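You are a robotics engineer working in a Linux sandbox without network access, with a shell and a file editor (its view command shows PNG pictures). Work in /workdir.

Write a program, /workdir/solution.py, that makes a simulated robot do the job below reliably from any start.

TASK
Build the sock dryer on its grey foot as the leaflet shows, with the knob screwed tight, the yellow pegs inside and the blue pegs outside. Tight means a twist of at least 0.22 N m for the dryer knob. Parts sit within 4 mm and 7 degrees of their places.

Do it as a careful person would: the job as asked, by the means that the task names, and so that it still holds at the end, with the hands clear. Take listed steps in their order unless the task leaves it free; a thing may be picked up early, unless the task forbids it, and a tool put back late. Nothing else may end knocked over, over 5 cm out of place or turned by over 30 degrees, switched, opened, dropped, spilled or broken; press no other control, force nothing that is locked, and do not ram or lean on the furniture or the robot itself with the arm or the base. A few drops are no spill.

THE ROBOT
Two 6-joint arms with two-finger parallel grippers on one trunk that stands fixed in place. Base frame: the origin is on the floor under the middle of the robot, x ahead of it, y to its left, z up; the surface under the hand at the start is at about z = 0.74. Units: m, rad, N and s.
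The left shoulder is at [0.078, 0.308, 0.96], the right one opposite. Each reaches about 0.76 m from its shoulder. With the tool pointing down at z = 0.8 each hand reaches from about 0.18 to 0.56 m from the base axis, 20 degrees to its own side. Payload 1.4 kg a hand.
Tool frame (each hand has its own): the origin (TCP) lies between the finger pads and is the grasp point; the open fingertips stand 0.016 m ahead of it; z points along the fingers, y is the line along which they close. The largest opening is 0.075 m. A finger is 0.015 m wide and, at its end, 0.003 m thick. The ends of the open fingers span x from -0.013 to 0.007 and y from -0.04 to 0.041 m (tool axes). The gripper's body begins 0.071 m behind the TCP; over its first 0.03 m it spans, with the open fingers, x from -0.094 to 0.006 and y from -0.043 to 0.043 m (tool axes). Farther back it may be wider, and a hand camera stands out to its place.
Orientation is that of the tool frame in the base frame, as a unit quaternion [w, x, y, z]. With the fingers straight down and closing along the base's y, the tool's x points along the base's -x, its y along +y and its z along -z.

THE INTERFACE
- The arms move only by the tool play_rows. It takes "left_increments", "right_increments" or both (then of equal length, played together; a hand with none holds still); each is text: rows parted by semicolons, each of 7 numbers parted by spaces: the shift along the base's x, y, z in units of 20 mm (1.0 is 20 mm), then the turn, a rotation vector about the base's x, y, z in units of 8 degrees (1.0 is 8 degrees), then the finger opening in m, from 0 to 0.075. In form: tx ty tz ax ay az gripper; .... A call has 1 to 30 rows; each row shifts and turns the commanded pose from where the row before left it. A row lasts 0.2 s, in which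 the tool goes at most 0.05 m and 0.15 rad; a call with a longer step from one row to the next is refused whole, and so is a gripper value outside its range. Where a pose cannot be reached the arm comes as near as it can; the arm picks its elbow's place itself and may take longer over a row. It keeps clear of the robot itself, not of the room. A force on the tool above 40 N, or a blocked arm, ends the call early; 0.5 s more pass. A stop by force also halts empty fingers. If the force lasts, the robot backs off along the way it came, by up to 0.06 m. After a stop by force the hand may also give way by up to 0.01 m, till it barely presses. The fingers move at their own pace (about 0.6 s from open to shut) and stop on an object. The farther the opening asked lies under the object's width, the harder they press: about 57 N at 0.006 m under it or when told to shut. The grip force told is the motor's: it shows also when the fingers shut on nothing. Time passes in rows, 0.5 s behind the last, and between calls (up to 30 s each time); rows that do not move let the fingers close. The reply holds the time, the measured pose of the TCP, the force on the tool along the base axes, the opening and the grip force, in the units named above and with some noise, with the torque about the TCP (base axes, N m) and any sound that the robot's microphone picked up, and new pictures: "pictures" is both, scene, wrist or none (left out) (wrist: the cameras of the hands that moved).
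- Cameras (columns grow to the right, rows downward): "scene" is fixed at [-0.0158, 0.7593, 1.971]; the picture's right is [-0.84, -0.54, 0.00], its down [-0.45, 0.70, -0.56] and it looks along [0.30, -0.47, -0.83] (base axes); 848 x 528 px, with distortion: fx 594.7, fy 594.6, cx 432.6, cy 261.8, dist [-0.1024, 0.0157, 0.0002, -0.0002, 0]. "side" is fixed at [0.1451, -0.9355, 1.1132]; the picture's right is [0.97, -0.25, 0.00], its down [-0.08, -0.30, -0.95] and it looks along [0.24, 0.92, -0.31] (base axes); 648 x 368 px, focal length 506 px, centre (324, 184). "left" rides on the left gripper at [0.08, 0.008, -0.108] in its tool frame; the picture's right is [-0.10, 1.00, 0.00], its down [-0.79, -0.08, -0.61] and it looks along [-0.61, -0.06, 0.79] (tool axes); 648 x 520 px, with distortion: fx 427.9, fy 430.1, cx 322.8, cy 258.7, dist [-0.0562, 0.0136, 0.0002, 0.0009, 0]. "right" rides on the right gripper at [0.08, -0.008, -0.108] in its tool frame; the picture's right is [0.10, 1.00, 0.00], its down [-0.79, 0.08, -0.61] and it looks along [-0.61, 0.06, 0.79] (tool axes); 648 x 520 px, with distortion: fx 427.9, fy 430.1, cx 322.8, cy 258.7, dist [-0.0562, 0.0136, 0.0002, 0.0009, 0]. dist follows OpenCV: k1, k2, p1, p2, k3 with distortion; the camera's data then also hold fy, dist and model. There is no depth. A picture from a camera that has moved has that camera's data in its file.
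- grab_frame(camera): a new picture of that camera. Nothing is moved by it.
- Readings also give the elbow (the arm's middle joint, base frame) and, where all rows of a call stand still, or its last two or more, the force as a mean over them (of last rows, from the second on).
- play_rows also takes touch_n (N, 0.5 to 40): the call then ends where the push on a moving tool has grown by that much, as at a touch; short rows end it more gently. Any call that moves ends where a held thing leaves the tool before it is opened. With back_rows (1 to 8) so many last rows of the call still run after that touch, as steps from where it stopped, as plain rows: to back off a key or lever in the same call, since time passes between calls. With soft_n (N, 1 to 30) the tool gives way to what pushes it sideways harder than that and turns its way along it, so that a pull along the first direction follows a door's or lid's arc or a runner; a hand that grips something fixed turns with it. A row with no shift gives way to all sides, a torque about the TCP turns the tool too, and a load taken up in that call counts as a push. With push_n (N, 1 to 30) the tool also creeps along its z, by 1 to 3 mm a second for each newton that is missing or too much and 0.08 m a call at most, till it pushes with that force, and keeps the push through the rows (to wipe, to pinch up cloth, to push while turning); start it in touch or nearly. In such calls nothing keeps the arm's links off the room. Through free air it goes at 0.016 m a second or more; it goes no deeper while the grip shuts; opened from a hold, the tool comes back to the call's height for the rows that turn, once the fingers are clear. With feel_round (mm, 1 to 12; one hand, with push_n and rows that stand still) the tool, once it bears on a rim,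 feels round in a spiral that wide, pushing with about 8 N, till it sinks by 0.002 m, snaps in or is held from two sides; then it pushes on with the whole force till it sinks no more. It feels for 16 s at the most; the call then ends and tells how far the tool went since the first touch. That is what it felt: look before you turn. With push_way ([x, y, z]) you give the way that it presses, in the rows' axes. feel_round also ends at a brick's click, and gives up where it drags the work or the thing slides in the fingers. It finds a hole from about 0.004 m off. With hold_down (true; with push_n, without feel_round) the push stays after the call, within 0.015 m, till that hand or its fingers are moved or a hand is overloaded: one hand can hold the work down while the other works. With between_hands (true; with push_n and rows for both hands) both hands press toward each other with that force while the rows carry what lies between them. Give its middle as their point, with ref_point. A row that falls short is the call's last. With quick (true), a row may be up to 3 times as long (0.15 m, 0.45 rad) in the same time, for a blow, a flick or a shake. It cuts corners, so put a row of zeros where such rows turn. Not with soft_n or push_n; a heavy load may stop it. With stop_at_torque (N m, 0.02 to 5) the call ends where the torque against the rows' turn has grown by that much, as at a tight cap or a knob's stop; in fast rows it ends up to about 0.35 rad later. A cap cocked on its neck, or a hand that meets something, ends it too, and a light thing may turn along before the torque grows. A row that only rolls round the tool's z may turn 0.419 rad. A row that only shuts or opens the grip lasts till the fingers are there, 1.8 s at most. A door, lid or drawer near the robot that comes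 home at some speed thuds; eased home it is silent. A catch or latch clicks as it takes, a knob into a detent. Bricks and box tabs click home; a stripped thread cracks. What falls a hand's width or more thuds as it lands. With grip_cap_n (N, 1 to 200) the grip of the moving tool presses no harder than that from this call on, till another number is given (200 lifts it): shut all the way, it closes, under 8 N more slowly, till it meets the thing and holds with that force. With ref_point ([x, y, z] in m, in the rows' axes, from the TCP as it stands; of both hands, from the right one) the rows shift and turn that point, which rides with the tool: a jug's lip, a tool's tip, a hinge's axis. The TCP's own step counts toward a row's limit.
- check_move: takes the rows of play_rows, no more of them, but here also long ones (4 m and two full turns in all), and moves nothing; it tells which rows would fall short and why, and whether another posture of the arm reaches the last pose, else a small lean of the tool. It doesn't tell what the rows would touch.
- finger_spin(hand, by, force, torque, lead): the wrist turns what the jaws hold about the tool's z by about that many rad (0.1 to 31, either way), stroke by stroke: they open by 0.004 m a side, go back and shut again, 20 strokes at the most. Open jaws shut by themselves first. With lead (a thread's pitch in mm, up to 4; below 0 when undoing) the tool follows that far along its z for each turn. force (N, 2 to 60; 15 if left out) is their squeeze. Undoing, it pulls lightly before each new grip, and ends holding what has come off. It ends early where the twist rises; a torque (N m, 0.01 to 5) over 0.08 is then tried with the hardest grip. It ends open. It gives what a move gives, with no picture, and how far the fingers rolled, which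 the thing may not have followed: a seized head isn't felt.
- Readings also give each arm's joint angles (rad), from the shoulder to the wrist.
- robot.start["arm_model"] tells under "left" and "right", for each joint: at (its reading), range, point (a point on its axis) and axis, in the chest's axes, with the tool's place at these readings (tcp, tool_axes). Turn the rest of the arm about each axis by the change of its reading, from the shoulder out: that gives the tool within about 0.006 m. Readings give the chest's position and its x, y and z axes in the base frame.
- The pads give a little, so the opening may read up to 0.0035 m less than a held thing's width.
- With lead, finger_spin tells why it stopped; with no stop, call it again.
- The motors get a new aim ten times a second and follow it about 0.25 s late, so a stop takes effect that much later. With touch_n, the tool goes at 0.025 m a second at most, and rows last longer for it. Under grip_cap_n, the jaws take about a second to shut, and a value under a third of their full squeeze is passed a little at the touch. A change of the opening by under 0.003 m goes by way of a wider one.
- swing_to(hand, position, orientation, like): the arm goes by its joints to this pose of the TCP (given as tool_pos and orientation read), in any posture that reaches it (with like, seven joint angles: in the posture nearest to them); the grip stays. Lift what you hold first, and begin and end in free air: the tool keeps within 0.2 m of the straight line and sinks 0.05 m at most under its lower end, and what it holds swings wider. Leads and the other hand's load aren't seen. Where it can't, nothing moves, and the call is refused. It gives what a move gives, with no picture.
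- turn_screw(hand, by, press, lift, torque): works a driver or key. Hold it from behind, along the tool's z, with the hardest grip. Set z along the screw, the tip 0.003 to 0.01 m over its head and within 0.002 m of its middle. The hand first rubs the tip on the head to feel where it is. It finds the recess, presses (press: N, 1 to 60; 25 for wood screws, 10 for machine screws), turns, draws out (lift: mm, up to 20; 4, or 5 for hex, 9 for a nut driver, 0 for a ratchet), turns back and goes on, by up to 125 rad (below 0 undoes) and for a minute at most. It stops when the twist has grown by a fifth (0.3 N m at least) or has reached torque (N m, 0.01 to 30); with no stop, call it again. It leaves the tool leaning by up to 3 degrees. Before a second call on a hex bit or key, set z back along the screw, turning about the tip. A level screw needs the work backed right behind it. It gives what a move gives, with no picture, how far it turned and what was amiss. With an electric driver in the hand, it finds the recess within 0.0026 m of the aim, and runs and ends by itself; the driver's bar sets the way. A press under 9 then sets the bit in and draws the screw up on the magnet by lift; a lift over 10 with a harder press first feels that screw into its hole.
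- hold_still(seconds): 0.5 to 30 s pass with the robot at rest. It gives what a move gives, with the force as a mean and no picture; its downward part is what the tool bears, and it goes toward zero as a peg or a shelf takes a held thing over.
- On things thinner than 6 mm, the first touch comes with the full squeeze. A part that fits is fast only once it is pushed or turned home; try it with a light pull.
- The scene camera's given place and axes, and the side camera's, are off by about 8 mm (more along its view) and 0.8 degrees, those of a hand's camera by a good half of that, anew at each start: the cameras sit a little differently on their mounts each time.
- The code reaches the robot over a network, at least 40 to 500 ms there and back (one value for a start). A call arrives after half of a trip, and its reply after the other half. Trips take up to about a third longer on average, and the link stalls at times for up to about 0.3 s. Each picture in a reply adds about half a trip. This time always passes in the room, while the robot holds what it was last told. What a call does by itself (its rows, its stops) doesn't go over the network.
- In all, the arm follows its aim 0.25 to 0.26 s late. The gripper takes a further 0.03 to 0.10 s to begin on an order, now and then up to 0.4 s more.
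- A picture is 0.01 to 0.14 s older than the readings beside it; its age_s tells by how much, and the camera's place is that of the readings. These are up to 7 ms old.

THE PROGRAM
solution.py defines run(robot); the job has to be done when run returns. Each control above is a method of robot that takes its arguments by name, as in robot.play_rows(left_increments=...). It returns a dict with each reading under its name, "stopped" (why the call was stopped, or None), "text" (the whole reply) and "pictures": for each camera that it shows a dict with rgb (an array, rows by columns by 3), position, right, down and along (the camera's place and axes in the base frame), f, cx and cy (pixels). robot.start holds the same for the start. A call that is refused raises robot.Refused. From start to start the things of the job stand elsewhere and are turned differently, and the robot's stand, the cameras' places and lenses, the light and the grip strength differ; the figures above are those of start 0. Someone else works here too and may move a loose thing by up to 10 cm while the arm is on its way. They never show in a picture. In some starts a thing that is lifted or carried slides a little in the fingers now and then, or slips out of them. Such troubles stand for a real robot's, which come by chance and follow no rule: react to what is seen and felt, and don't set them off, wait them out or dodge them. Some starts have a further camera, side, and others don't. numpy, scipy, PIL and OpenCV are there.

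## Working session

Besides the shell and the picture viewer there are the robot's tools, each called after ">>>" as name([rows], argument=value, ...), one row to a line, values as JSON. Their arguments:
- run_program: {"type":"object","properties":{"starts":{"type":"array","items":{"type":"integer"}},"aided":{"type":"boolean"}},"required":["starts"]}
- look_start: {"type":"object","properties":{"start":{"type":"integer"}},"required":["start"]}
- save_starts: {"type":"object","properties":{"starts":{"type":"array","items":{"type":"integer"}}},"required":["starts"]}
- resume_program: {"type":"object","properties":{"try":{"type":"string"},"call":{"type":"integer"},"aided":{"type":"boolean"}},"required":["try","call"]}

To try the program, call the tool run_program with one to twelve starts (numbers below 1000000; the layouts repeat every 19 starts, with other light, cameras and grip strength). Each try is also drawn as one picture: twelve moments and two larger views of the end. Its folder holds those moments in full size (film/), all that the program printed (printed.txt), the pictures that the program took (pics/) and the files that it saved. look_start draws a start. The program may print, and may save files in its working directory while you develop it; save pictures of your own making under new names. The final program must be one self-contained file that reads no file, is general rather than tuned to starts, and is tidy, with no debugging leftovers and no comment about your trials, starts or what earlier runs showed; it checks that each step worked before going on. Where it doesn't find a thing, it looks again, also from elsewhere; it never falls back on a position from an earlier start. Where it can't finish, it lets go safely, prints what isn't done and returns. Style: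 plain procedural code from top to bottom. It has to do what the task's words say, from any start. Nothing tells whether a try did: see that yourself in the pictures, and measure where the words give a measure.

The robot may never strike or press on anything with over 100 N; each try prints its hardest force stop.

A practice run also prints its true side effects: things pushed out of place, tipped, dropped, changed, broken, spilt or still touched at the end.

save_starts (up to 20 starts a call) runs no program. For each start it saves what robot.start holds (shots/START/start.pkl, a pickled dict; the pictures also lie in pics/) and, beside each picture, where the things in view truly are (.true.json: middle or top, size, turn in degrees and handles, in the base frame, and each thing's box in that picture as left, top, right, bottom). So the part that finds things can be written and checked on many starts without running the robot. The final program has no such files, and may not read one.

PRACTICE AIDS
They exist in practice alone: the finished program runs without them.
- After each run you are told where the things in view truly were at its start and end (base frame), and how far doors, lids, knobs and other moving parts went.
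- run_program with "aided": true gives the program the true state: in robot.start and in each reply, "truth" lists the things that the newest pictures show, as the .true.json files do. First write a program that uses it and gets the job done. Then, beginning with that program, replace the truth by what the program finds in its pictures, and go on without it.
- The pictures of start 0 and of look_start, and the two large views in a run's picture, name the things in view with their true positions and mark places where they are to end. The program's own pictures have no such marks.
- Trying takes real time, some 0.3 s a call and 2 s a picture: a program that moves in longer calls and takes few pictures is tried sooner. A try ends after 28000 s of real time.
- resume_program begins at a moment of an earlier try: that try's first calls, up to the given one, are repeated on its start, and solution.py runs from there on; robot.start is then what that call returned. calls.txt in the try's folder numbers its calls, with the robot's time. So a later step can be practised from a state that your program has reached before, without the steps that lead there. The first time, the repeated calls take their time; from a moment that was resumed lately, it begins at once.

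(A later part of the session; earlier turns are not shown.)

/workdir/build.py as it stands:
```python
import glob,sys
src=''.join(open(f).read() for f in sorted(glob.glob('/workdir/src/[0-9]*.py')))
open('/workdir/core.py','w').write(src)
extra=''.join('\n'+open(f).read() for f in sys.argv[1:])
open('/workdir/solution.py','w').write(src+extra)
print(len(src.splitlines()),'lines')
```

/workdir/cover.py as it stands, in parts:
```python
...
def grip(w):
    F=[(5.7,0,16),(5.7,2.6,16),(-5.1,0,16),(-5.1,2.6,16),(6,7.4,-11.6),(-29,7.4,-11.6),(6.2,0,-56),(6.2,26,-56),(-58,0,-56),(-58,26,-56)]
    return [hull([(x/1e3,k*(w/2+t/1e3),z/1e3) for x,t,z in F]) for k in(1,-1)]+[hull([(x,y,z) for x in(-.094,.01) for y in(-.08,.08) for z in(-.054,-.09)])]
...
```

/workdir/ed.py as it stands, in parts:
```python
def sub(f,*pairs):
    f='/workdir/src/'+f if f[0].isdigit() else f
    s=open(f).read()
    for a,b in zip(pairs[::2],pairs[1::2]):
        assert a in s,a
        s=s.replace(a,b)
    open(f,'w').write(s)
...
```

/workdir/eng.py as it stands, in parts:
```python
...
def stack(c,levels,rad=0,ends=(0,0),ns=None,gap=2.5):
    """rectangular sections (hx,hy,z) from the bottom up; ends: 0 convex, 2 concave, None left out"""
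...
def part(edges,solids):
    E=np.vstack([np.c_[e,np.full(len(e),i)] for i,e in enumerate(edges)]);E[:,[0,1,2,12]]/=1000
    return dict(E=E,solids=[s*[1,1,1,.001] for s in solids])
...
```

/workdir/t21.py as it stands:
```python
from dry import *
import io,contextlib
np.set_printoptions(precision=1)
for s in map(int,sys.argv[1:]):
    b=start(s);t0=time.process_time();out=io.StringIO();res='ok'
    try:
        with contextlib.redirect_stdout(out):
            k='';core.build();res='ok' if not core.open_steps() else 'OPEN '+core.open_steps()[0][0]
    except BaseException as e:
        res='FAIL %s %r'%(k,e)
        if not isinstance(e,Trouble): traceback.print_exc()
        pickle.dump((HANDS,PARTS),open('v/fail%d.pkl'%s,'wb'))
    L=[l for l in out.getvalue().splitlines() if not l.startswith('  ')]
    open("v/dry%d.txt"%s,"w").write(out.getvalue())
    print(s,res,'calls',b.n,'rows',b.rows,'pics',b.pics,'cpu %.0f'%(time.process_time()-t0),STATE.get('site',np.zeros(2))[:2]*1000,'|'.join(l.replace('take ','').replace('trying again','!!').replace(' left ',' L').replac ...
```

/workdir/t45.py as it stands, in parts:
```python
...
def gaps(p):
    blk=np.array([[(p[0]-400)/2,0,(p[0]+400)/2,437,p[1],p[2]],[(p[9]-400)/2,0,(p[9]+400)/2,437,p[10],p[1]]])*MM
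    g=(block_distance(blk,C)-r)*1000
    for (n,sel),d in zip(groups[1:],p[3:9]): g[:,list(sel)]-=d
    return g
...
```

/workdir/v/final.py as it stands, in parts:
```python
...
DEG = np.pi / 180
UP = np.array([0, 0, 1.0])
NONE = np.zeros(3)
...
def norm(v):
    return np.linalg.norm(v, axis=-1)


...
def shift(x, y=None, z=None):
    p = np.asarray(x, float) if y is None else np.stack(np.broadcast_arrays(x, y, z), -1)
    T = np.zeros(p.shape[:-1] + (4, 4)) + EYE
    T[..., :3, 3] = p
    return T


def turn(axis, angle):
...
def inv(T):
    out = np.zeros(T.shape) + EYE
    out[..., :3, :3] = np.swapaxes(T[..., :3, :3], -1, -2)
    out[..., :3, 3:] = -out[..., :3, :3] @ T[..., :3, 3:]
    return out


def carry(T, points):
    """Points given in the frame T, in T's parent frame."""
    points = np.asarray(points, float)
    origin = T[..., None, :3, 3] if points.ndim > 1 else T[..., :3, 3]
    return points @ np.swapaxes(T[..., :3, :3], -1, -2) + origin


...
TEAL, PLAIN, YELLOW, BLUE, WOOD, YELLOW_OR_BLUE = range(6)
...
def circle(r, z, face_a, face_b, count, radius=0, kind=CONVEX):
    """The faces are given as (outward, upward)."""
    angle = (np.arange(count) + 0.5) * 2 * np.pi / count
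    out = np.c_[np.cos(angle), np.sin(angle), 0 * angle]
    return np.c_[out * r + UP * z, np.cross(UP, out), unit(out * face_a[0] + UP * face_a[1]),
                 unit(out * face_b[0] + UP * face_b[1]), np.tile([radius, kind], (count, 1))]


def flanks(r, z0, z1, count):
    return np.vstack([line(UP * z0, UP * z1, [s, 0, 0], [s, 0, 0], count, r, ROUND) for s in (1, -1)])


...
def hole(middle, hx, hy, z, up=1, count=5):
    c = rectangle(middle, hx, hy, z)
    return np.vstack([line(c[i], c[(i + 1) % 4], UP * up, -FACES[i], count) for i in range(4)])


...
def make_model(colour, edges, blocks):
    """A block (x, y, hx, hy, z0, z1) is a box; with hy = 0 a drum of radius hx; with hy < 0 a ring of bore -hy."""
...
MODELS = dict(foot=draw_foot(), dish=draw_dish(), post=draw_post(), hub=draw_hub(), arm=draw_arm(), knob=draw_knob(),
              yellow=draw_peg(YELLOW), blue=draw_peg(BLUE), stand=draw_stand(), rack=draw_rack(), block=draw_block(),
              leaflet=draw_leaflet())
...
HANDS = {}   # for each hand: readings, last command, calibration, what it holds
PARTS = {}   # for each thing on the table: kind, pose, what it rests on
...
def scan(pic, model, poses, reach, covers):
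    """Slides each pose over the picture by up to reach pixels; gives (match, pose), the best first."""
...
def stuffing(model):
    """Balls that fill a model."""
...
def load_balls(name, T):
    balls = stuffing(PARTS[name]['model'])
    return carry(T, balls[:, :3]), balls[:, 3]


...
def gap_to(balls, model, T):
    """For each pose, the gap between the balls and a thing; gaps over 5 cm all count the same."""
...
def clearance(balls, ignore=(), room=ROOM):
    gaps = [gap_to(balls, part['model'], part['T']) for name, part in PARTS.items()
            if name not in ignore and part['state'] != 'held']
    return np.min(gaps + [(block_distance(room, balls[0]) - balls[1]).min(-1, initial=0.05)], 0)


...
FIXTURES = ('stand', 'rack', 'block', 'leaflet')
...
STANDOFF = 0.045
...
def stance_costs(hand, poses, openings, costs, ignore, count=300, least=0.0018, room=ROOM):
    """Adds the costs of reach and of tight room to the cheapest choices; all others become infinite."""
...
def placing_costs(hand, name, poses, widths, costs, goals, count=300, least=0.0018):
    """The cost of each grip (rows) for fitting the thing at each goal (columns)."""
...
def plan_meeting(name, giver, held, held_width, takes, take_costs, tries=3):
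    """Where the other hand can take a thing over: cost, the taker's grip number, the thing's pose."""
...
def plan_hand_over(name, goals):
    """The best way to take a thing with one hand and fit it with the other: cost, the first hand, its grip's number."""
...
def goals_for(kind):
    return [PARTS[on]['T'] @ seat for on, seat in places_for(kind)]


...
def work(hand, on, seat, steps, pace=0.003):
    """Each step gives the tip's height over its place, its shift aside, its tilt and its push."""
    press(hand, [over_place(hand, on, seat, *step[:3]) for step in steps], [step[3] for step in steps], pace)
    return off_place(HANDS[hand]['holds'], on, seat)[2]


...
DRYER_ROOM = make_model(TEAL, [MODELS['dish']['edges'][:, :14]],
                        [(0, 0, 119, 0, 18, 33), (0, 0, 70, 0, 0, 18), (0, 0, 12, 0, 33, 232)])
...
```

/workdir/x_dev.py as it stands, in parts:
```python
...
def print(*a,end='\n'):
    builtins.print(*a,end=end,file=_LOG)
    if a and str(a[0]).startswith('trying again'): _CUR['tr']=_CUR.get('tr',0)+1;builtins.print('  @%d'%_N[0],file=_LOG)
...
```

```bash
cd /workdir; cat src/80_job.py 2>/dev/null || ls src
```

```text
# ---------------------------------------------------------------- making room

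BEST_SITE = np.array([0.295, 0.025])
DRYER_ROOM = make_model(TEAL, [MODELS['dish']['edges'][:, :14]],
                        [(0, 0, 119, 0, 18, 33), (0, 0, 70, 0, 0, 18), (0, 0, 12, 0, 33, 232)])
DRYER_BLOCKS = np.vstack([DRYER_ROOM['blocks'], np.array([0, 0, 121, 0, 215, 225]) * MM])
SMALL = ('arm', 'hub', 'knob')


def way_gap(name, sites):
    """For each site, the gap between a thing and the foot on its way there, and between it and the dish there."""
    foot, part = PARTS['foot']['T'][:3, 3], PARTS[name]
    ways = shift(foot + np.linspace(0, 1, 9)[:, None, None] * (sites - foot))
    gaps = gap_to(load_balls('foot', ways), part['model'], part['T'])
    balls = stuffing(DRYER_ROOM)
    return np.where(gaps[1:].min(0) < gaps[0] - 0.001, gaps[1:].min(0),
                    0.05), gap_to((sites[:, None] + balls[:, :3], balls[:, 3]), part['model'], part['T'])


def choose_site():
    """Where the dryer is built: both hands must reach its top, and the dish needs room."""
    sites = np.mgrid[0.29:0.4:0.01, -0.04:0.14:0.01, TABLE:TABLE + 0.5].reshape(3, -1).T
    costs = norm((sites[:, :2] - BEST_SITE) * [60, 30])
    for name, part in PARTS.items():
        if name != 'foot' and part['on'] is None:
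            way, room = way_gap(name, sites)
            if part['kind'] in SMALL:
                costs += 0.5 * ((way < 0.012) | (room < 0.022))
            else:
                costs += 400 * np.maximum(0.012 - way, 0) + (name != 'dish') * 400 * np.maximum(0.014 - room, 0)
    return sites[costs.argmin()]


def with_dryer(site):
    return np.vstack([ROOM, DRYER_BLOCKS + [site[0], site[1], 0, 0, TABLE, TABLE]])


def within_reach(name, room):
    costs = grips(PARTS[name]['kind'])['firm']
    return any((np.isfinite(taking_costs(hand, name, PARTS[name]['T'], costs, room=room))).sum() > 3 for hand in SIDE)


def free_spots(name, pose, turning):
    """Poses like this one on free spots of the table, well clear of the dryer and of the foot's way; the best first."""
    part, site, random = PARTS[name], STATE['site'], STATE['random']
    centres, radii = load_balls(name, pose)
    places = random.uniform([0.26, -0.48, 0], [0.55, 0.5, 0], (900, 3)) + UP * (TABLE - (centres[:, 2] - radii).min())
    centred = shift(carry(pose, part['model']['middle']) * [-1, -1, 0]) @ pose
    spots = shift(places) @ turn(2, random.normal(0, turning, len(places))) @ centred
    balls = load_balls(name, spots)
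    gap = np.min([clearance(balls, [name], ROOM[1:]), gap_to(balls, DRYER_ROOM, shift(site))] +
                 [gap_to(balls, MODELS['foot'], shift(p)) for p in np.linspace(PARTS['foot']['T'][:3, 3], site, 5)], 0)
    costs = 4 * norm((places - middle_of(part))[:, :2]) + 3 * np.maximum(places[:, 0] - 0.42, 0)
    costs += 60 * (0.05 - gap) + 9 * (gap < 0.02)
    return spots[np.argsort(costs)[:min((gap > 0.02).sum(), 50)]]


def move_aside(name):
    """Lays a small part on a free spot."""
    part, table = PARTS[name], grips(PARTS[name]['kind'])
    spots = free_spots(name, part['T'], 1.2)
    best = (np.inf, None, None, None)
    for hand in SIDE:
        costs = taking_costs(hand, name, part['T'], table['cost'] + part['failed'])
        for rank, spot in enumerate(spots):
            if costs.min() + 0.03 * rank < best[0]:
                total = taking_costs(hand, name, spot, costs, 60, with_dryer(STATE['site'])) + 0.03 * rank
                best = min(best, (total.min(), hand, total.argmin(), spot), key=lambda b: b[0])
    _, hand, number, spot = best
    if hand is None:
        raise Trouble('no way to move the ' + name)
    print('aside', name, hand, '%.1f' % _)  # DEBUG
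    take_up(hand, name, number)
    put_away(hand, [spot])


def set_down(hand, spot):
    H = HANDS[hand]
    name = H['holds']
    travel(hand, shift(UP * 0.035) @ spot @ inv(H['grasp']))
    slide_to(hand, shift(UP * 0.006) @ spot @ inv(H['grasp']))
    press(hand, [shift(-UP * 0.003) @ spot @ inv(H['grasp'])], [NONE])
    let_go(hand, 'loose', back=STANDOFF)
    PARTS[name]['failed'] = 0
    note(name, spot, [])
    locate(take_picture(hand), name)


def put_away(hand, wanted=()):
    """Lays down what a hand holds: where it is wanted, or in a pose in which it rests, or else as low as it can."""
    H = HANDS[hand]
    name, part = H['holds'], PARTS[H['holds']]
    rests = rests_of(part['kind'])[::2]
    anyhow = [pointing(NONE, 0, lean * DEG) @ turn(0, roll * DEG) @ H['grasp'] for lean in range(-30, 76, 15)
              for roll in (-40, 0, 40)]
    for given, poses in ((wanted, []), ([T for on, T, _ in part['homes'] if on is None], rests), ([], anyhow)):
        spots = np.array([*given, *[T for pose in poses for T in free_spots(name, pose, 3)], EYE])
        at, middles = spots @ inv(H['grasp']), carry(spots, part['model']['middle'])
        costs = 4 * norm(middles - middle_of(part)) + 150 * (middles[:, 2] - TABLE) * (poses is anyhow)
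        costs = stance_costs(hand, np.stack([at, at @ shift(-UP * STANDOFF), shift(UP * 0.04) @ at], 1),
                             np.full(len(at), H['held_width'] + 0.01),
                             np.where(clearance(load_balls(name, spots), [name]) > -0.004, costs, np.inf), [name],
                             least=0)
        if np.isfinite(costs.min()):
            return set_down(hand, spots[costs.argmin()])
    raise Trouble('no place to lay the %s down' % name)


def slide_foot(site):
    """The foot is too heavy to lift; it is drawn over the table by its boss, and turned square to the robot."""
    table, start = grips('foot'), PARTS['foot']['T']
    goal = shift(site) @ turn(2, heading(start) - wrap(heading(start), np.pi / 2))
    best = (np.inf, None, None)
    for hand in SIDE:
        costs = table['cost'] + table['placing'] + 0.2 * (hand == 'right') + PARTS['foot']['failed']
        for share in (0, 0.5, 1):
            costs = taking_costs(hand, 'foot', blend(start, goal, share), costs, 600)
        best = min(best, (costs.min(), hand, costs.argmin()), key=lambda b: b[0])
    _, hand, number = best
    if hand is None:
        raise Trouble('cannot reach the foot')
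    if gap_to_other_hand(hand, gripper_balls(goal @ table['pose'][number], OPEN)) < 0.05:
        park(OTHER[hand])
    take(hand, 'foot', number)
    target = goal @ inv(HANDS[hand]['grasp'])
    upright, lead = tool(hand), lead_for(hand, UP * 6.0, middle_of(PARTS['foot']))
    for _ in range(40):
        now = error_about(upright[:3, 3], tool(hand), upright) * [1, 1, 0, 0, 0, 1]
        miss = error_about(upright[:3, 3], target, upright) * [1, 1, 0, 0, 0, 1] - now
        if norm(miss[:3]) < 0.0055 and abs(miss[5]) < 3 * DEG or norm(STATE['reply'][hand + '_ft_force']) > 26:
            break
        share = min(1, 0.016 / (norm(miss[:3]) + 1e-9), 0.2 / (abs(miss[5]) + 1e-9))
        step = shift(upright[:3, 3]) @ delta(now + share * miss) @ shift(-upright[:3, 3]) @ upright
        aims = np.linspace(HANDS[hand]['q'], joints_for(hand, step), 4)[[1, 2, 3, 3]] + lead
        if send({hand: links(hand, aims)[3]}):
            break
        lead = aims[-1] - HANDS[hand]['q']
    let_go(hand, 'loose', back=STANDOFF)
    T = PARTS['foot']['T']
    note('foot', shift([*T[:2, 3], TABLE]) @ turn(2, heading(T)), [])
    set_opening(hand, OPEN)
    locate(look(hand), 'foot')


def make_room():
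    """One move toward a clear site with the foot on it."""
    if holder():
        return put_away(holder())
    if missing():
        search([], STATE['lost_at'])
    if 'foot' not in PARTS:
        raise Trouble('cannot find the foot')
    site, foot = STATE.setdefault('site', choose_site()), PARTS['foot']['T']
    placed = norm(foot[:3, 3] - site) < 0.012 and abs(wrap(heading(foot), np.pi / 2)) < 7 * DEG
    small = [name for name, part in PARTS.items() if part['kind'] in SMALL]
    for name in small:
        way, room = way_gap(name, (foot[:3, 3] if placed else site)[None])
        if way[0] < 0.012 or room[0] < (0.012 if placed else 0.022):
            return move_aside(name)
    if not placed:
        return slide_foot(site)
    for name in small:
        if not PARTS[name].get('reach_checked'):
            PARTS[name]['reach_checked'] = True
            if not within_reach(name, with_dryer(site)) and within_reach(name, ROOM):
                return move_aside(name)
    STATE['room_made'] = True


# ---------------------------------------------------------------- the job

ORDER = ('dish', 'post', 'hub', 'arm', 'knob', 'yellow', 'blue')


def holder():
    return next((hand for hand in SIDE if HANDS[hand]['holds']), None)


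def fetch(kind):
    """Takes up the part of this kind that is easiest to fit."""
    loose = [name for name in names_of(kind) if PARTS[name]['state'] == 'loose']
    if not loose:
        search([], STATE['lost_at'])
        raise Trouble('no %s at hand' % kind)
    goals = goals_for(kind)
    cost, hand, number, _, name = min([(*plan_direct(name, goals), name) for name in loose], key=lambda p: p[0])
    for other in loose if cost > 3.5 else []:
        cost, hand, number, name = min((cost, hand, number, name), (*plan_hand_over(other, goals), other),
                                       key=lambda p: p[0])
        if np.isfinite(cost):
            break
    if hand is None:
        return move_aside(loose[STATE['random'].integers(len(loose))])
    print('take', name, hand, '%.1f' % cost)  # DEBUG
    take_up(hand, name, number)


def check_seat(pic, name):
    """Makes sure by sight that a part which has been let go sits in its place."""
    part = PARTS[name]
    allowed = 0.012 if name == 'knob' else 0.0035 if part['kind'] in HEADS else 0.0055
    height = lowest_seen(pic, name, allowed)
    if np.isinf(height):
        lose(name)
        find_dryer()
        look_for(name, part)
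        raise Trouble('the %s was not seen in its place' % name)
    if height > allowed:
        part.update(state='loose', T=part['T'] @ shift(UP * height))
        raise Trouble('the %s is not home' % name)


def fit_one(kind):
    """Fits one more part of this kind, going on from whatever a hand holds."""
    if holder() and PARTS[HANDS[holder()]['holds']]['kind'] != kind:
        return put_away(holder())
    if not holder():
        return fetch(kind)
    hand = holder()
    place = choose_place(hand)
    if place is None:
        hand = hand_over(hand, goals_for(kind))
        place = choose_place(hand)
    if place is None:
        raise Trouble('cannot reach the place of the ' + kind)
    on, seat = place
    name = HANDS[hand]['holds']
    put_in(hand, on, seat)
    PARTS[name]['place'] = place
    let_go(hand, 'fitted', on)
    set_pose(name, PARTS[on]['T'] @ seat)
    check_seat(take_picture(hand), name)


def inspect():
    """A last look at the finished dryer; a peg that has left its place is fitted again."""
    pic = find_dryer()
    for name in fitted('yellow') + fitted('blue'):
        check_seat(pic, name)
    for hand in SIDE:
        park(hand)
    STATE['inspected'] = True


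# ---------------------------------------------------------------- when something goes wrong

def back_off(hand):
    """Draws a hand out of a tight place: up or back, or sideways if only the robot is near."""
    H = HANDS[hand]
    place, H['place'] = H['place'], None
    if H['holds'] and place:
        draw_out(hand, *place)
    if not H['holds'] and H['opening'] == 0 and H['width'] > 0.004:
        relax(hand, H['width'] + 0.01)
    for _ in range(4):
        if travel_gap(hand, H['q']) < 0.006:
            now = tool(hand)
            ways = [UP * 0.025] + [-0.03 * now[:3, 2]] * (not H['holds'])
            if clearance(present_balls(hand, H['q']), room=ROOM[:1]) > 0.006 and not HANDS[OTHER[hand]]['holds']:
                ways += list(0.025 * turns(8)[:, :3, 0])
            q = joints_for(hand, shift(np.array(ways)[:, None] * [[0.3], [0.6], [1]]) @ now)
            gaps = np.where(slack(q).min(1) > 0, travel_gap(hand, np.nan_to_num(q)).mean(1), -1)
            if gaps.max() > travel_gap(hand, H['q']) - 0.001:
                slide_to(hand, shift(ways[gaps.argmax()]) @ now, 0.008, free=False)


def look_for(name, part):
    """Looks for a part that has left the fingers, first in the holes that it came from or was going to."""
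    for on, T, seat in part['homes']:
        if on in PARTS and norm(carry(T, part['model']['middle']) - STATE['lost_at']) < 0.09:
            T = T if seat is None else PARTS[on]['T'] @ seat
            pic = picture_of(carry(T, part['model']['edges'][::3, :3]), 0.2, 0.32, [on])
            found = track(pic, part['model'], T, [0.004] * 3 + [0.03] * 3, 0.01)
            if found['score'] > 0.6 and found['count'] > 15:
                add_part(name, part['kind'], found['T'], on)
                PARTS[name]['homes'] = part['homes']
                if seat is not None:
                    PARTS[name].update(place=(on, seat), state='fitted')
                    if lowest_seen(pic, name, 0.0035) > (0.012 if name == 'knob' else 0.0035):
                        PARTS[name]['state'] = 'loose'
                return
    search([], STATE['lost_at'])


def recover(troubles):
    """After a trouble: the hands back off, what is lost is looked for, and a grip that keeps failing is given up."""
    slipped = [(hand, H['holds'], PARTS[H['holds']]) for hand, H in HANDS.items() if has_slipped(hand)]
    for hand, name, _ in slipped:
        HANDS[hand]['holds'] = None
        lose(name)
    for hand in sorted(SIDE, key=lambda h: bool(HANDS[h]['holds'])):
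        back_off(hand)
    for _, name, part in slipped:
        look_for(name, part)
    for hand in free_hands() if troubles > 1 else []:
        park(hand)
    if holder() and troubles % 4 == 0:
        put_away(holder())


def attempt_to(action, *arguments, tries=1):
    """Runs an action till it goes through; tells whether it did."""
    for _ in range(tries):
        try:
            action(*arguments)
            return True
        except Exception as trouble:
            print('trying again:', trouble)
            if not isinstance(trouble, Trouble): print(traceback.format_exc())  # DEBUG
    return False


def lower_and_open(hand):
    """The last resort for a held thing: it goes straight down till it touches something, and is let go there."""
    fall = (load_balls(HANDS[hand]['holds'], PARTS[HANDS[hand]['holds']]['T'])[0][:, 2] - TABLE).min()
    follow({hand: straight(hand, shift(-UP * fall) @ tool(hand))[1:]}, free=False, touch_n=6)
    let_go(hand, 'loose')


def withdraw():
    """Leaves both hands empty and clear of everything."""
    attempt_to(recover, 1, tries=2)
    for hand in SIDE:
        if HANDS[hand]['holds']:
            attempt_to(lambda: HANDS[hand]['holds'] and put_away(hand), tries=3) or attempt_to(lower_and_open, hand)
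    for hand in [*SIDE, *SIDE]:
        attempt_to(park, hand)


# ---------------------------------------------------------------- the whole job

def open_steps():
    """The steps of the leaflet that are still open, in their order: name, function, arguments."""
    steps = [] if STATE.get('room_made') else [('the foot', make_room)]
    for kind in ORDER:
        steps += [('%s %d' % (kind, k + 1), fit_one, kind) for k in range(len(fitted(kind)), WANTED[kind])]
        if kind == 'knob' and 'twist' not in PARTS.get('knob', {}):
            steps.append(('tightening the knob', tighten))
    return steps + ([] if STATE.get('inspected') else [('the last look', inspect)])


def build():
    """Works on the open steps in their order, till none is left or one of them keeps failing."""
    rounds, troubles = {}, {}
    while open_steps():
        name, *step = open_steps()[0]
        rounds[name] = rounds.get(name, 0) + 1
        if rounds[name] > 48 or troubles.get(name, 0) > 19:
            return
        if not attempt_to(*step):
            troubles[name] = troubles.get(name, 0) + 1
            attempt_to(recover, troubles[name], tries=3)


def run(robot):
    set_up(robot)
    if attempt_to(survey, robot):
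        build()
    withdraw()
    left = [step[0] for step in open_steps()]
    print('Not done: ' + ', '.join(left) if left else 'The sock dryer is built.')
```

```bash
cd /workdir; python build.py x_dev.py; (time python t21.py 0 7) 2>&1 | tail -30
```

```text
2897 lines
0 ok calls 305 rows 2177 pics 111 cpu 27 [290.  20.] aside arm3 L0.5|dish L0.3||post L0.5||hub L0.7||arm0 R0.4||arm2 R0.5||arm1 L1.6||arm3 L2.3||knob L0.9||yellow0 R1.0||yellow1 R1.1||yellow6 R1.3||yellow7 R1.7||blue2 R1.0||blue3 R1.2||blue5 R1.6||blue4 R1.6|
7 ok calls 344 rows 2372 pics 116 cpu 31 [290.  20.] aside arm0 R0.5|dish L0.3||post L0.5||hub L0.7||arm0 R2.0||arm1 L1.4||arm2 R1.8||aside arm3 R5.7|arm3 R1.4||knob L0.9||yellow1 R1.0||yellow0 R1.1||yellow6 R1.3||yellow7 R1.4||blue2 R1.0||blue3 R1.2||blue4 R1.4||blue5 R1.5|

real	0m55.927s
user	0m56.606s
sys	0m1.990s
```

```bash
cd /workdir; grep -n -B3 -A3 -E 'if len\(takes\)|sway =|share = np.where|cv2.filter2D' src/*.py | cut -c1-170; grep -n -A8 -E 'def add_part|def viewpoints' src/*.py | cut -c1-170
```

```text
src/30_vision.py-192-    found = []
src/30_vision.py-193-    for T, (_, X, uv, normal, crease) in drawn:
src/30_vision.py-194-        stencil = np.zeros((*(size - 2 * reach)[::-1], 3), np.float32)
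src/30_vision.py:195:        share = np.where(crease, 0.35, 1.0)
src/30_vision.py-196-        for layer, side, value in ((0, 0, normal[:, 0] ** 2 - normal[:, 1] ** 2), (1, 0, 2 * normal.prod(1)),
src/30_vision.py-197-                                   (2, -2.5, 0.5), (2, 3, -0.25 * ~crease)):
src/30_vision.py-198-            u, v = (uv + side * normal - corner - reach).round().astype(int).T
--
src/50_find.py-119-        match = 0
src/50_find.py-120-        for sign, area in ((1, inside), (-1, around)):
src/50_find.py-121-            kernel = (area / area.sum()).astype(np.float32)
src/50_find.py:122:            known = cv2.filter2D(seen, -1, kernel, borderType=cv2.BORDER_CONSTANT)
src/50_find.py:123:            match = match + sign * cv2.filter2D(amount.astype(np.float32), -1, kernel,
src/50_find.py-124-                                                borderType=cv2.BORDER_CONSTANT) / (0.25 + 0.75 * known)
src/50_find.py-125-        matches.append(match)
src/50_find.py-126-    best, which = np.max(matches, 0), np.argmax(matches, 0)
--
src/60_plan.py-232-        costs = taking_costs(giver, name, PARTS[name]['T'], table['firm'] + PARTS[name]['failed'], 1500)
src/60_plan.py-233-        gives = spread_choice(costs, table['pose'], 14)
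src/60_plan.py-234-        takes, take_costs = takers(OTHER[giver], name, goals) if len(gives) else ([], [])
src/60_plan.py:235:        for k in gives if len(takes) else []:
src/60_plan.py-236-            if costs[k] + take_costs.min() < best[0]:
src/60_plan.py-237-                meeting = plan_meeting(name, giver, table['pose'][k], table['width'][k], takes, take_costs)
src/60_plan.py-238-                best = min(best, (costs[k] + meeting[0], giver, k), key=lambda b: b[0])
--
src/70_handle.py-267-    table = grips(PARTS[name]['kind'])
src/70_handle.py-268-    takes, costs = takers(taker, name, goals)
src/70_handle.py-269-    _, number, T = plan_meeting(name, giver, inv(H['grasp']), H['held_width'], takes, costs,
src/70_handle.py:270:                                8) if len(takes) else (0, None, None)
src/70_handle.py-271-    if number is None:
src/70_handle.py-272-        put_away(giver)
src/70_handle.py-273-        raise Trouble('no way to hand the %s over' % name)
src/50_find.py:51:def add_part(name, kind, T, on=None):
src/50_find.py-52-    PARTS[name] = dict(kind=kind, model=MODELS[kind], T=T, on=on, state='fixed' if kind in FIXTURES else 'loose',
src/50_find.py-53-                       mark=None,
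src/50_find.py-54-                       failed=0, homes=[])
src/50_find.py-55-
src/50_find.py-56-
src/50_find.py-57-def riders(name):
src/50_find.py-58-    return [other for other, part in PARTS.items() if part['on'] == name and part['state'] == 'loose']
src/50_find.py-59-
--
src/50_find.py:300:def viewpoints(hand, points, near, far, leave_out=(), liking=lambda sight: -0.3 * sight[:, 2]):
src/50_find.py-301-    """Free poses for a look at the points, as (merit, share seen, hand, tool pose). liking judges lines of sight."""
src/50_find.py-302-    random, count, middle = STATE['random'], 1500, points.mean(0)
src/50_find.py-303-    R = pointing(np.zeros((count, 3)), random.uniform(-np.pi, np.pi, count), random.uniform(-30, 50, count) * DEG)
src/50_find.py-304-    R = R @ turn(0, random.normal(0, 0.15, count))
src/50_find.py-305-    rays = unit(np.c_[random.uniform(-0.12, 0.12, count), random.uniform(-0.35, 0.1, count), np.ones(count)])
src/50_find.py-306-    poses = shift(middle - carry(R @ HANDS[hand]['mount'] @ shift(rays * random.uniform(near, far, (count, 1))),
src/50_find.py-307-                                 np.zeros(3))) @ R
src/50_find.py-308-    poses[0] = tool(hand)
```

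```bash
cd /workdir; python - <<'E'
import glob,re
for f in sorted(glob.glob('src/*.py')):
    L=open(f).read().split('\n')
    for i,l in enumerate(L):
        ind=len(l)-len(l.lstrip())
        if ind>=22 and i and L[i-1].rstrip().endswith((',','(')) and (len(l.strip())<22 or ind>52):
            print(f,i+1); print(L[i-1]); print(l); 
E
```

```text
src/15_models.py 132
    return make_model(TEAL, [circle(28, 22, (1, 0), (0, 1), 56), circle(28, 0, (1, 0), (0, -1), 56),
                             flanks(28, 0, 22, 7),
src/30_vision.py 191
    field = cv2.GaussianBlur(np.dstack([(gx * gx - gy * gy).sum(2) * gain, 2 * (gx * gy).sum(2) * gain, tint]), (0, 0),
                             1.0)
src/50_find.py 53
    PARTS[name] = dict(kind=kind, model=MODELS[kind], T=T, on=on, state='fixed' if kind in FIXTURES else 'loose',
                       mark=None,
src/50_find.py 54
                       mark=None,
                       failed=0, homes=[])
src/50_find.py 307
    poses = shift(middle - carry(R @ HANDS[hand]['mount'] @ shift(rays * random.uniform(near, far, (count, 1))),
                                 np.zeros(3))) @ R
src/60_plan.py 146
    total = stance_costs(hand, keys, np.repeat(widths + 0.008, len(goals)), np.repeat(costs, len(goals)), [name], count,
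                         least)
src/70_handle.py 207
        starts = scan(pic, model, pad @ turn(1, np.multiply(swings, DEG)) @ inv(pad) @ T, reach + 25 * (not own),
                      covers)
src/70_handle.py 392
    costs = placing_costs(hand, H['holds'], grip[None], np.array([H['held_width']]), np.zeros(1), goals_for(kind),
                          least=-0.001)[0]
src/80_job.py 105
                             np.where(clearance(load_balls(name, spots), [name]) > -0.004, costs, np.inf), [name],
                             least=0)
src/80_job.py 191
        cost, hand, number, name = min((cost, hand, number, name), (*plan_hand_over(other, goals), other),
                                       key=lambda p: p[0])
```

```bash
cd /workdir; sed -n 126,137p src/15_models.py; sed -n 183,192p src/30_vision.py; sed -n 140,149p src/60_plan.py; sed -n 200,210p src/70_handle.py; sed -n 262,275p src/70_handle.py; sed -n 386,397p src/70_handle.py; sed -n 112,128p src/50_find.py; grep -n -B2 -A3 'sway' src/*.py | cut -c1-160
```

```text
def draw_hub():
    pockets = [hole((s * 18.1, 0), 3.9, 4.9, 22, count=4) for s in (1, -1)]
    pockets += [hole((0, s * 18.1), 4.9, 3.9, 22, count=4) for s in (1, -1)]
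    return make_model(TEAL, [circle(28, 22, (1, 0), (0, 1), 56), circle(28, 0, (1, 0), (0, -1), 56),
                             flanks(28, 0, 22, 7),
                             hole((0, 0), 6.25, 6.25, 22), hole((0, 0), 6.25, 6.25, 0, -1), *pockets],
                      [(0, 0, 28, 0, 0, 22)])


def draw_arm():
    move = np.c_[np.eye(2), -corner].astype(np.float32)
    patch = cv2.warpAffine(tones, move, tuple(size), borderMode=cv2.BORDER_REPLICATE).astype(np.float32) / 50
    patch = cv2.GaussianBlur(patch, (0, 0), 0.8)
    gx, gy = cv2.Sobel(patch, -1, 1, 0, scale=1 / 8), cv2.Sobel(patch, -1, 0, 1, scale=1 / 8)
    power = (gx * gx + gy * gy).sum(2)
    gain = 1 / ((np.sqrt(power) + 1e-3) * (np.sqrt(power) + 1.5))
    tint = cv2.warpAffine(colours[used].max(0), move, tuple(size)).astype(np.float32) / 255
    field = cv2.GaussianBlur(np.dstack([(gx * gx - gy * gy).sum(2) * gain, 2 * (gx * gy).sum(2) * gain, tint]), (0, 0),
                             1.0)
    found = []
    over = shift(UP * (FITS[PARTS[name]['kind']][0] + HOVER)) @ at
    keys = [at, at @ shift(-UP * 0.035), over]
    if PARTS[name]['kind'] == 'knob':
        keys += [goals[0] @ turn(2, -angle) @ inv(goals[0]) @ at for angle in (STROKE / 2, STROKE)]
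    keys = np.stack(keys, 1)
    total = stance_costs(hand, keys, np.repeat(widths + 0.008, len(goals)), np.repeat(costs, len(goals)), [name], count,
                         least)
    return total.reshape(len(poses), len(goals))


    model, guess, pad = part['model'], gripper @ H['grasp'], gripper @ shift(UP * 0.008)
    covers = covers_for(pic, carry(guess, model['middle']), model['size'], [H['holds']], 0)
    if len(outline(pic, model, guess, covers)[0]) < 20:
        return None

    def best_near(T, swings, reach, doubt):
        starts = scan(pic, model, pad @ turn(1, np.multiply(swings, DEG)) @ inv(pad) @ T, reach + 25 * (not own),
                      covers)
        doubt = np.hypot(doubt, BETWEEN_ARMS * (not own))
        fits = [fit(pic, model, T, pad, doubt, covers, start, (8, 6, 4, 3, 2, 2)) for _, start in starts[:4]]
        return max([*fits, fit(pic, model, T, pad, doubt, covers)], key=lambda f: f['evidence'])

def hand_over(giver, goals):
    """Passes the held thing to the other hand, which grips it so that it can fit it."""
    H, taker = HANDS[giver], OTHER[giver]
    name = H['holds']
    table = grips(PARTS[name]['kind'])
    takes, costs = takers(taker, name, goals)
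    _, number, T = plan_meeting(name, giver, inv(H['grasp']), H['held_width'], takes, costs,
                                8) if len(takes) else (0, None, None)
    if number is None:
        put_away(giver)
        raise Trouble('no way to hand the %s over' % name)
    grip, width = table['pose'][number], table['width'][number]
    travel(giver, T @ inv(H['grasp']))
    H = HANDS[hand]
    kind, grip = PARTS[H['holds']]['kind'], inv(H['grasp'])
    table = grips(kind)
    if not np.isfinite(table['placing'][np.abs(table['pose'] - grip)[:, :3].dot([1, 1, 1, 20]).sum(1).argmin()]):
        return None
    costs = placing_costs(hand, H['holds'], grip[None], np.array([H['held_width']]), np.zeros(1), goals_for(kind),
                          least=-0.001)[0]
    return places_for(kind)[costs.argmin()] if np.isfinite(costs.min()) else None


def over_place(hand, on, seat, height, aside=(0, 0), tilt=(0, 0, 0)):
    """The tool's pose when the held thing is this far from its place, and turned about its tip (base axes)."""
    matches = []
    for yaw in yaws:
        local = cells @ turn(2, yaw)[:3, :3]
        out = block_distance(blocks, local)
        inside, around = out < 0.001, (out > 0.007) & (out < 0.02 + 0.1 * height)
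        if patches[0][3] > 100:
            around &= local[..., 0] < 0.015
        match = 0
        for sign, area in ((1, inside), (-1, around)):
            kernel = (area / area.sum()).astype(np.float32)
            known = cv2.filter2D(seen, -1, kernel, borderType=cv2.BORDER_CONSTANT)
            match = match + sign * cv2.filter2D(amount.astype(np.float32), -1, kernel,
                                                borderType=cv2.BORDER_CONSTANT) / (0.25 + 0.75 * known)
        matches.append(match)
    best, which = np.max(matches, 0), np.argmax(matches, 0)
    peaks = np.argwhere((best >= cv2.dilate(best, np.ones((7, 7), np.uint8))) & (best > 0.22))
    return sorted([(best[i, j], shift([*GRID[i, j], level]) @ turn(2, yaws[which[i, j]])) for i, j in peaks],
src/70_handle.py-473-
src/70_handle.py-474-
src/70_handle.py:475:def sway(hand, on, seat, height, down, sideways, tilt, twisting):
src/70_handle.py-476-    """Bears down on the held thing while pushing and tilting it all round and turning it to and fro."""
src/70_handle.py-477-    angles = np.linspace(0, 4 * np.pi, 25)
src/70_handle.py-478-    ways = np.sqrt(np.sin(angles / 4).clip(0))[:, None] * turn(2, angles)[:, :3, 0]
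src/70_handle.py:479:    print('\n  sway', down, end='')  # DEBUG
src/70_handle.py-480-    return work(hand, on, seat, [(height, NONE, tilt * np.cross(UP, way)
src/70_handle.py-481-                                  + UP * twisting * norm(way) * np.sin(1.5 * angle), sideways * way - down * UP)
src/70_handle.py-482-                                 for angle, way in zip(angles, ways)], 0.007)
--
src/70_handle.py-496-        if goes_in(hand, on, seat):
src/70_handle.py-497-            return True
src/70_handle.py:498:    sway(hand, on, seat, off_place(name, on, seat)[2] - 0.001, 2, 1.1 if kind == 'post' else 1.6, 0, 3 * DEG)
src/70_handle.py-499-    return goes_in(hand, on, seat)
src/70_handle.py-500-
src/70_handle.py-501-
--
src/70_handle.py-518-        before = height
src/70_handle.py-519-        if height > 0.0012:
src/70_handle.py:520:            height = sway(hand, on, seat, max(height - 0.006, -0.001), force, 0.4, 2 * DEG, 1.5 * DEG)
src/70_handle.py-521-        if height < 0.004 or before - height < 0.001:
src/70_handle.py-522-            relax(hand)
src/70_handle.py-523-            pic = take_picture(hand)
```

```bash
cd /workdir; cp -r src src_023pre; python - <<'E'
from ed import sub
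sub('src/15_models.py',
'''    return make_model(TEAL, [circle(28, 22, (1, 0), (0, 1), 56), circle(28, 0, (1, 0), (0, -1), 56),
                             flanks(28, 0, 22, 7),
                             hole((0, 0), 6.25, 6.25, 22), hole((0, 0), 6.25, 6.25, 0, -1), *pockets],
                      [(0, 0, 28, 0, 0, 22)])''',
'''    body = [circle(28, 22, (1, 0), (0, 1), 56), circle(28, 0, (1, 0), (0, -1), 56), flanks(28, 0, 22, 7)]
    bore = [hole((0, 0), 6.25, 6.25, 22), hole((0, 0), 6.25, 6.25, 0, -1)]
    return make_model(TEAL, body + bore + pockets, [(0, 0, 28, 0, 0, 22)])''')
sub('src/30_vision.py',
'''    field = cv2.GaussianBlur(np.dstack([(gx * gx - gy * gy).sum(2) * gain, 2 * (gx * gy).sum(2) * gain, tint]), (0, 0),
                             1.0)''',
'''    field = np.dstack([(gx * gx - gy * gy).sum(2) * gain, 2 * (gx * gy).sum(2) * gain, tint])
    field = cv2.GaussianBlur(field, (0, 0), 1.0)''')
sub('src/50_find.py',
'''    PARTS[name] = dict(kind=kind, model=MODELS[kind], T=T, on=on, state='fixed' if kind in FIXTURES else 'loose',
                       mark=None,
                       failed=0, homes=[])''',
'''    state = 'fixed' if kind in FIXTURES else 'loose'
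    PARTS[name] = dict(kind=kind, model=MODELS[kind], T=T, on=on, state=state, mark=None, failed=0, homes=[])''',
'''    poses = shift(middle - carry(R @ HANDS[hand]['mount'] @ shift(rays * random.uniform(near, far, (count, 1))),
                                 np.zeros(3))) @ R''',
'''    looked_at = R @ HANDS[hand]['mount'] @ shift(rays * random.uniform(near, far, (count, 1)))
    poses = shift(middle - carry(looked_at, np.zeros(3))) @ R''',
'''            match = match + sign * cv2.filter2D(amount.astype(np.float32), -1, kernel,
                                                borderType=cv2.BORDER_CONSTANT) / (0.25 + 0.75 * known)''',
'''            coloured = cv2.filter2D(amount.astype(np.float32), -1, kernel, borderType=cv2.BORDER_CONSTANT)
            match = match + sign * coloured / (0.25 + 0.75 * known)''')
sub('src/60_plan.py',
'''    keys = np.stack(keys, 1)
    total = stance_costs(hand, keys, np.repeat(widths + 0.008, len(goals)), np.repeat(costs, len(goals)), [name], count,
                         least)''',
'''    widths, costs = np.repeat(widths + 0.008, len(goals)), np.repeat(costs, len(goals))
    total = stance_costs(hand, np.stack(keys, 1), widths, costs, [name], count, least)''')
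sub('src/70_handle.py',
'''        starts = scan(pic, model, pad @ turn(1, np.multiply(swings, DEG)) @ inv(pad) @ T, reach + 25 * (not own),
                      covers)''',
'''        swung = pad @ turn(1, np.multiply(swings, DEG)) @ inv(pad) @ T
        starts = scan(pic, model, swung, reach + 25 * (not own), covers)''',
'''    _, number, T = plan_meeting(name, giver, inv(H['grasp']), H['held_width'], takes, costs,
                                8) if len(takes) else (0, None, None)
''',
'''    number = None
    if len(takes):
        _, number, T = plan_meeting(name, giver, inv(H['grasp']), H['held_width'], takes, costs, 8)
''',
'''    costs = placing_costs(hand, H['holds'], grip[None], np.array([H['held_width']]), np.zeros(1), goals_for(kind),
                          least=-0.001)[0]''',
'''    widths = np.array([H['held_width']])
    costs = placing_costs(hand, H['holds'], grip[None], widths, np.zeros(1), goals_for(kind), least=-0.001)[0]''',
'''    return work(hand, on, seat, [(height, NONE, tilt * np.cross(UP, way)
                                  + UP * twisting * norm(way) * np.sin(1.5 * angle), sideways * way - down * UP)
                                 for angle, way in zip(angles, ways)], 0.007)''',
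'''    tilts = tilt * np.cross(UP, ways) + UP * (twisting * norm(ways) * np.sin(1.5 * angles))[:, None]
    steps = [(height, NONE, turned, sideways * way - down * UP) for turned, way in zip(tilts, ways)]
    return work(hand, on, seat, steps, 0.007)''')
sub('src/80_job.py',
'''    balls = stuffing(DRYER_ROOM)
    return np.where(gaps[1:].min(0) < gaps[0] - 0.001, gaps[1:].min(0),
                    0.05), gap_to((sites[:, None] + balls[:, :3], balls[:, 3]), part['model'], part['T'])''',
'''    way = np.where(gaps[1:].min(0) < gaps[0] - 0.001, gaps[1:].min(0), 0.05)
    balls = stuffing(DRYER_ROOM)
    return way, gap_to((sites[:, None] + balls[:, :3], balls[:, 3]), part['model'], part['T'])''',
'''        costs = stance_costs(hand, np.stack([at, at @ shift(-UP * STANDOFF), shift(UP * 0.04) @ at], 1),
                             np.full(len(at), H['held_width'] + 0.01),
                             np.where(clearance(load_balls(name, spots), [name]) > -0.004, costs, np.inf), [name],
                             least=0)''',
'''        costs = np.where(clearance(load_balls(name, spots), [name]) > -0.004, costs, np.inf)
        keys = np.stack([at, at @ shift(-UP * STANDOFF), shift(UP * 0.04) @ at], 1)
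        costs = stance_costs(hand, keys, np.full(len(at), H['held_width'] + 0.01), costs, [name], least=0)''',
'''        cost, hand, number, name = min((cost, hand, number, name), (*plan_hand_over(other, goals), other),
                                       key=lambda p: p[0])
''',
'''        plans = (cost, hand, number, name), (*plan_hand_over(other, goals), other)
        cost, hand, number, name = min(plans, key=lambda p: p[0])
''')
E
grep -n -A2 '^def norm' src/10_geom.py; python build.py x_dev.py; python t21.py 0 7 | cut -c1-250; python final.py check
```

```text
28:def norm(v):
29-    return np.linalg.norm(v, axis=-1)
30-
2894 lines
0 ok calls 305 rows 2177 pics 111 cpu 40 [290.  20.] aside arm3 L0.5|dish L0.3||post L0.5||hub L0.7||arm0 R0.4||arm2 R0.5||arm1 L1.6||arm3 L2.3||knob L0.9||yellow0 R1.0||yellow1 R1.1||yellow6 R1.3||yellow7 R1.7||blue2 R1.0||blue3 R1.2||blue5 R1.6||bl
7 ok calls 344 rows 2372 pics 116 cpu 40 [290.  20.] aside arm0 R0.5|dish L0.3||post L0.5||hub L0.7||arm0 R2.0||arm1 L1.4||arm2 R1.8||aside arm3 R5.7|arm3 R1.4||knob L0.9||yellow1 R1.0||yellow0 R1.1||yellow6 R1.3||yellow7 R1.4||blue2 R1.0||blue3 R1.2
2870 lines; {120: 0, 130: 0, 140: 0, 150: 0}
```

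```bash
cd /workdir; python - <<'E'
import numpy as np
from core import *
angles = np.linspace(0, 4 * np.pi, 25)
ways = np.sqrt(np.sin(angles / 4).clip(0))[:, None] * turn(2, angles)[:, :3, 0]
tilt,tw=.03,.05
a=np.array([tilt * np.cross(UP, way)+ UP * tw * norm(way) * np.sin(1.5 * angle) for angle, way in zip(angles, ways)])
b=tilt * np.cross(UP, ways) + UP * (tw * norm(ways) * np.sin(1.5 * angles))[:, None]
print(abs(a-b).max())
E
python final.py; cp -r src src_023; cp solution.py src_023/solution_final.py; head -40 solution.py; grep -c DEBUG solution.py; grep -n -E 'open\(|imwrite|pickle|traceback|truth' solution.py
```

```text
0.0
2870 lines; {120: 0, 130: 0, 140: 0, 150: 0}
"""Builds the sock dryer: dish, post, hub, arms, knob, yellow pegs, blue pegs.

Parts are found with the hand cameras by fitting edge models to the pictures.
Poses are 4x4 matrices in the base frame, in metres; the part drawings are in millimetres.
"""
import itertools

import cv2
import numpy as np
from scipy.spatial import ConvexHull

cv2.setNumThreads(1)

TABLE = 0.74
MM = 0.001
DEG = np.pi / 180
UP = np.array([0, 0, 1.0])
NONE = np.zeros(3)
EYE = np.eye(4)


class Trouble(Exception):
    """A step did not work out; the caller may try it another way."""


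# ---------------------------------------------------------------- poses

def norm(v):
    return np.linalg.norm(v, axis=-1)


def unit(v):
    v = np.asarray(v, float)
    return v / np.maximum(norm(v), 1e-12)[..., None]


def shift(x, y=None, z=None):
    p = np.asarray(x, float) if y is None else np.stack(np.broadcast_arrays(x, y, z), -1)
    T = np.zeros(p.shape[:-1] + (4, 4)) + EYE
    T[..., :3, 3] = p
0
2822:def lower_and_open(hand):
```

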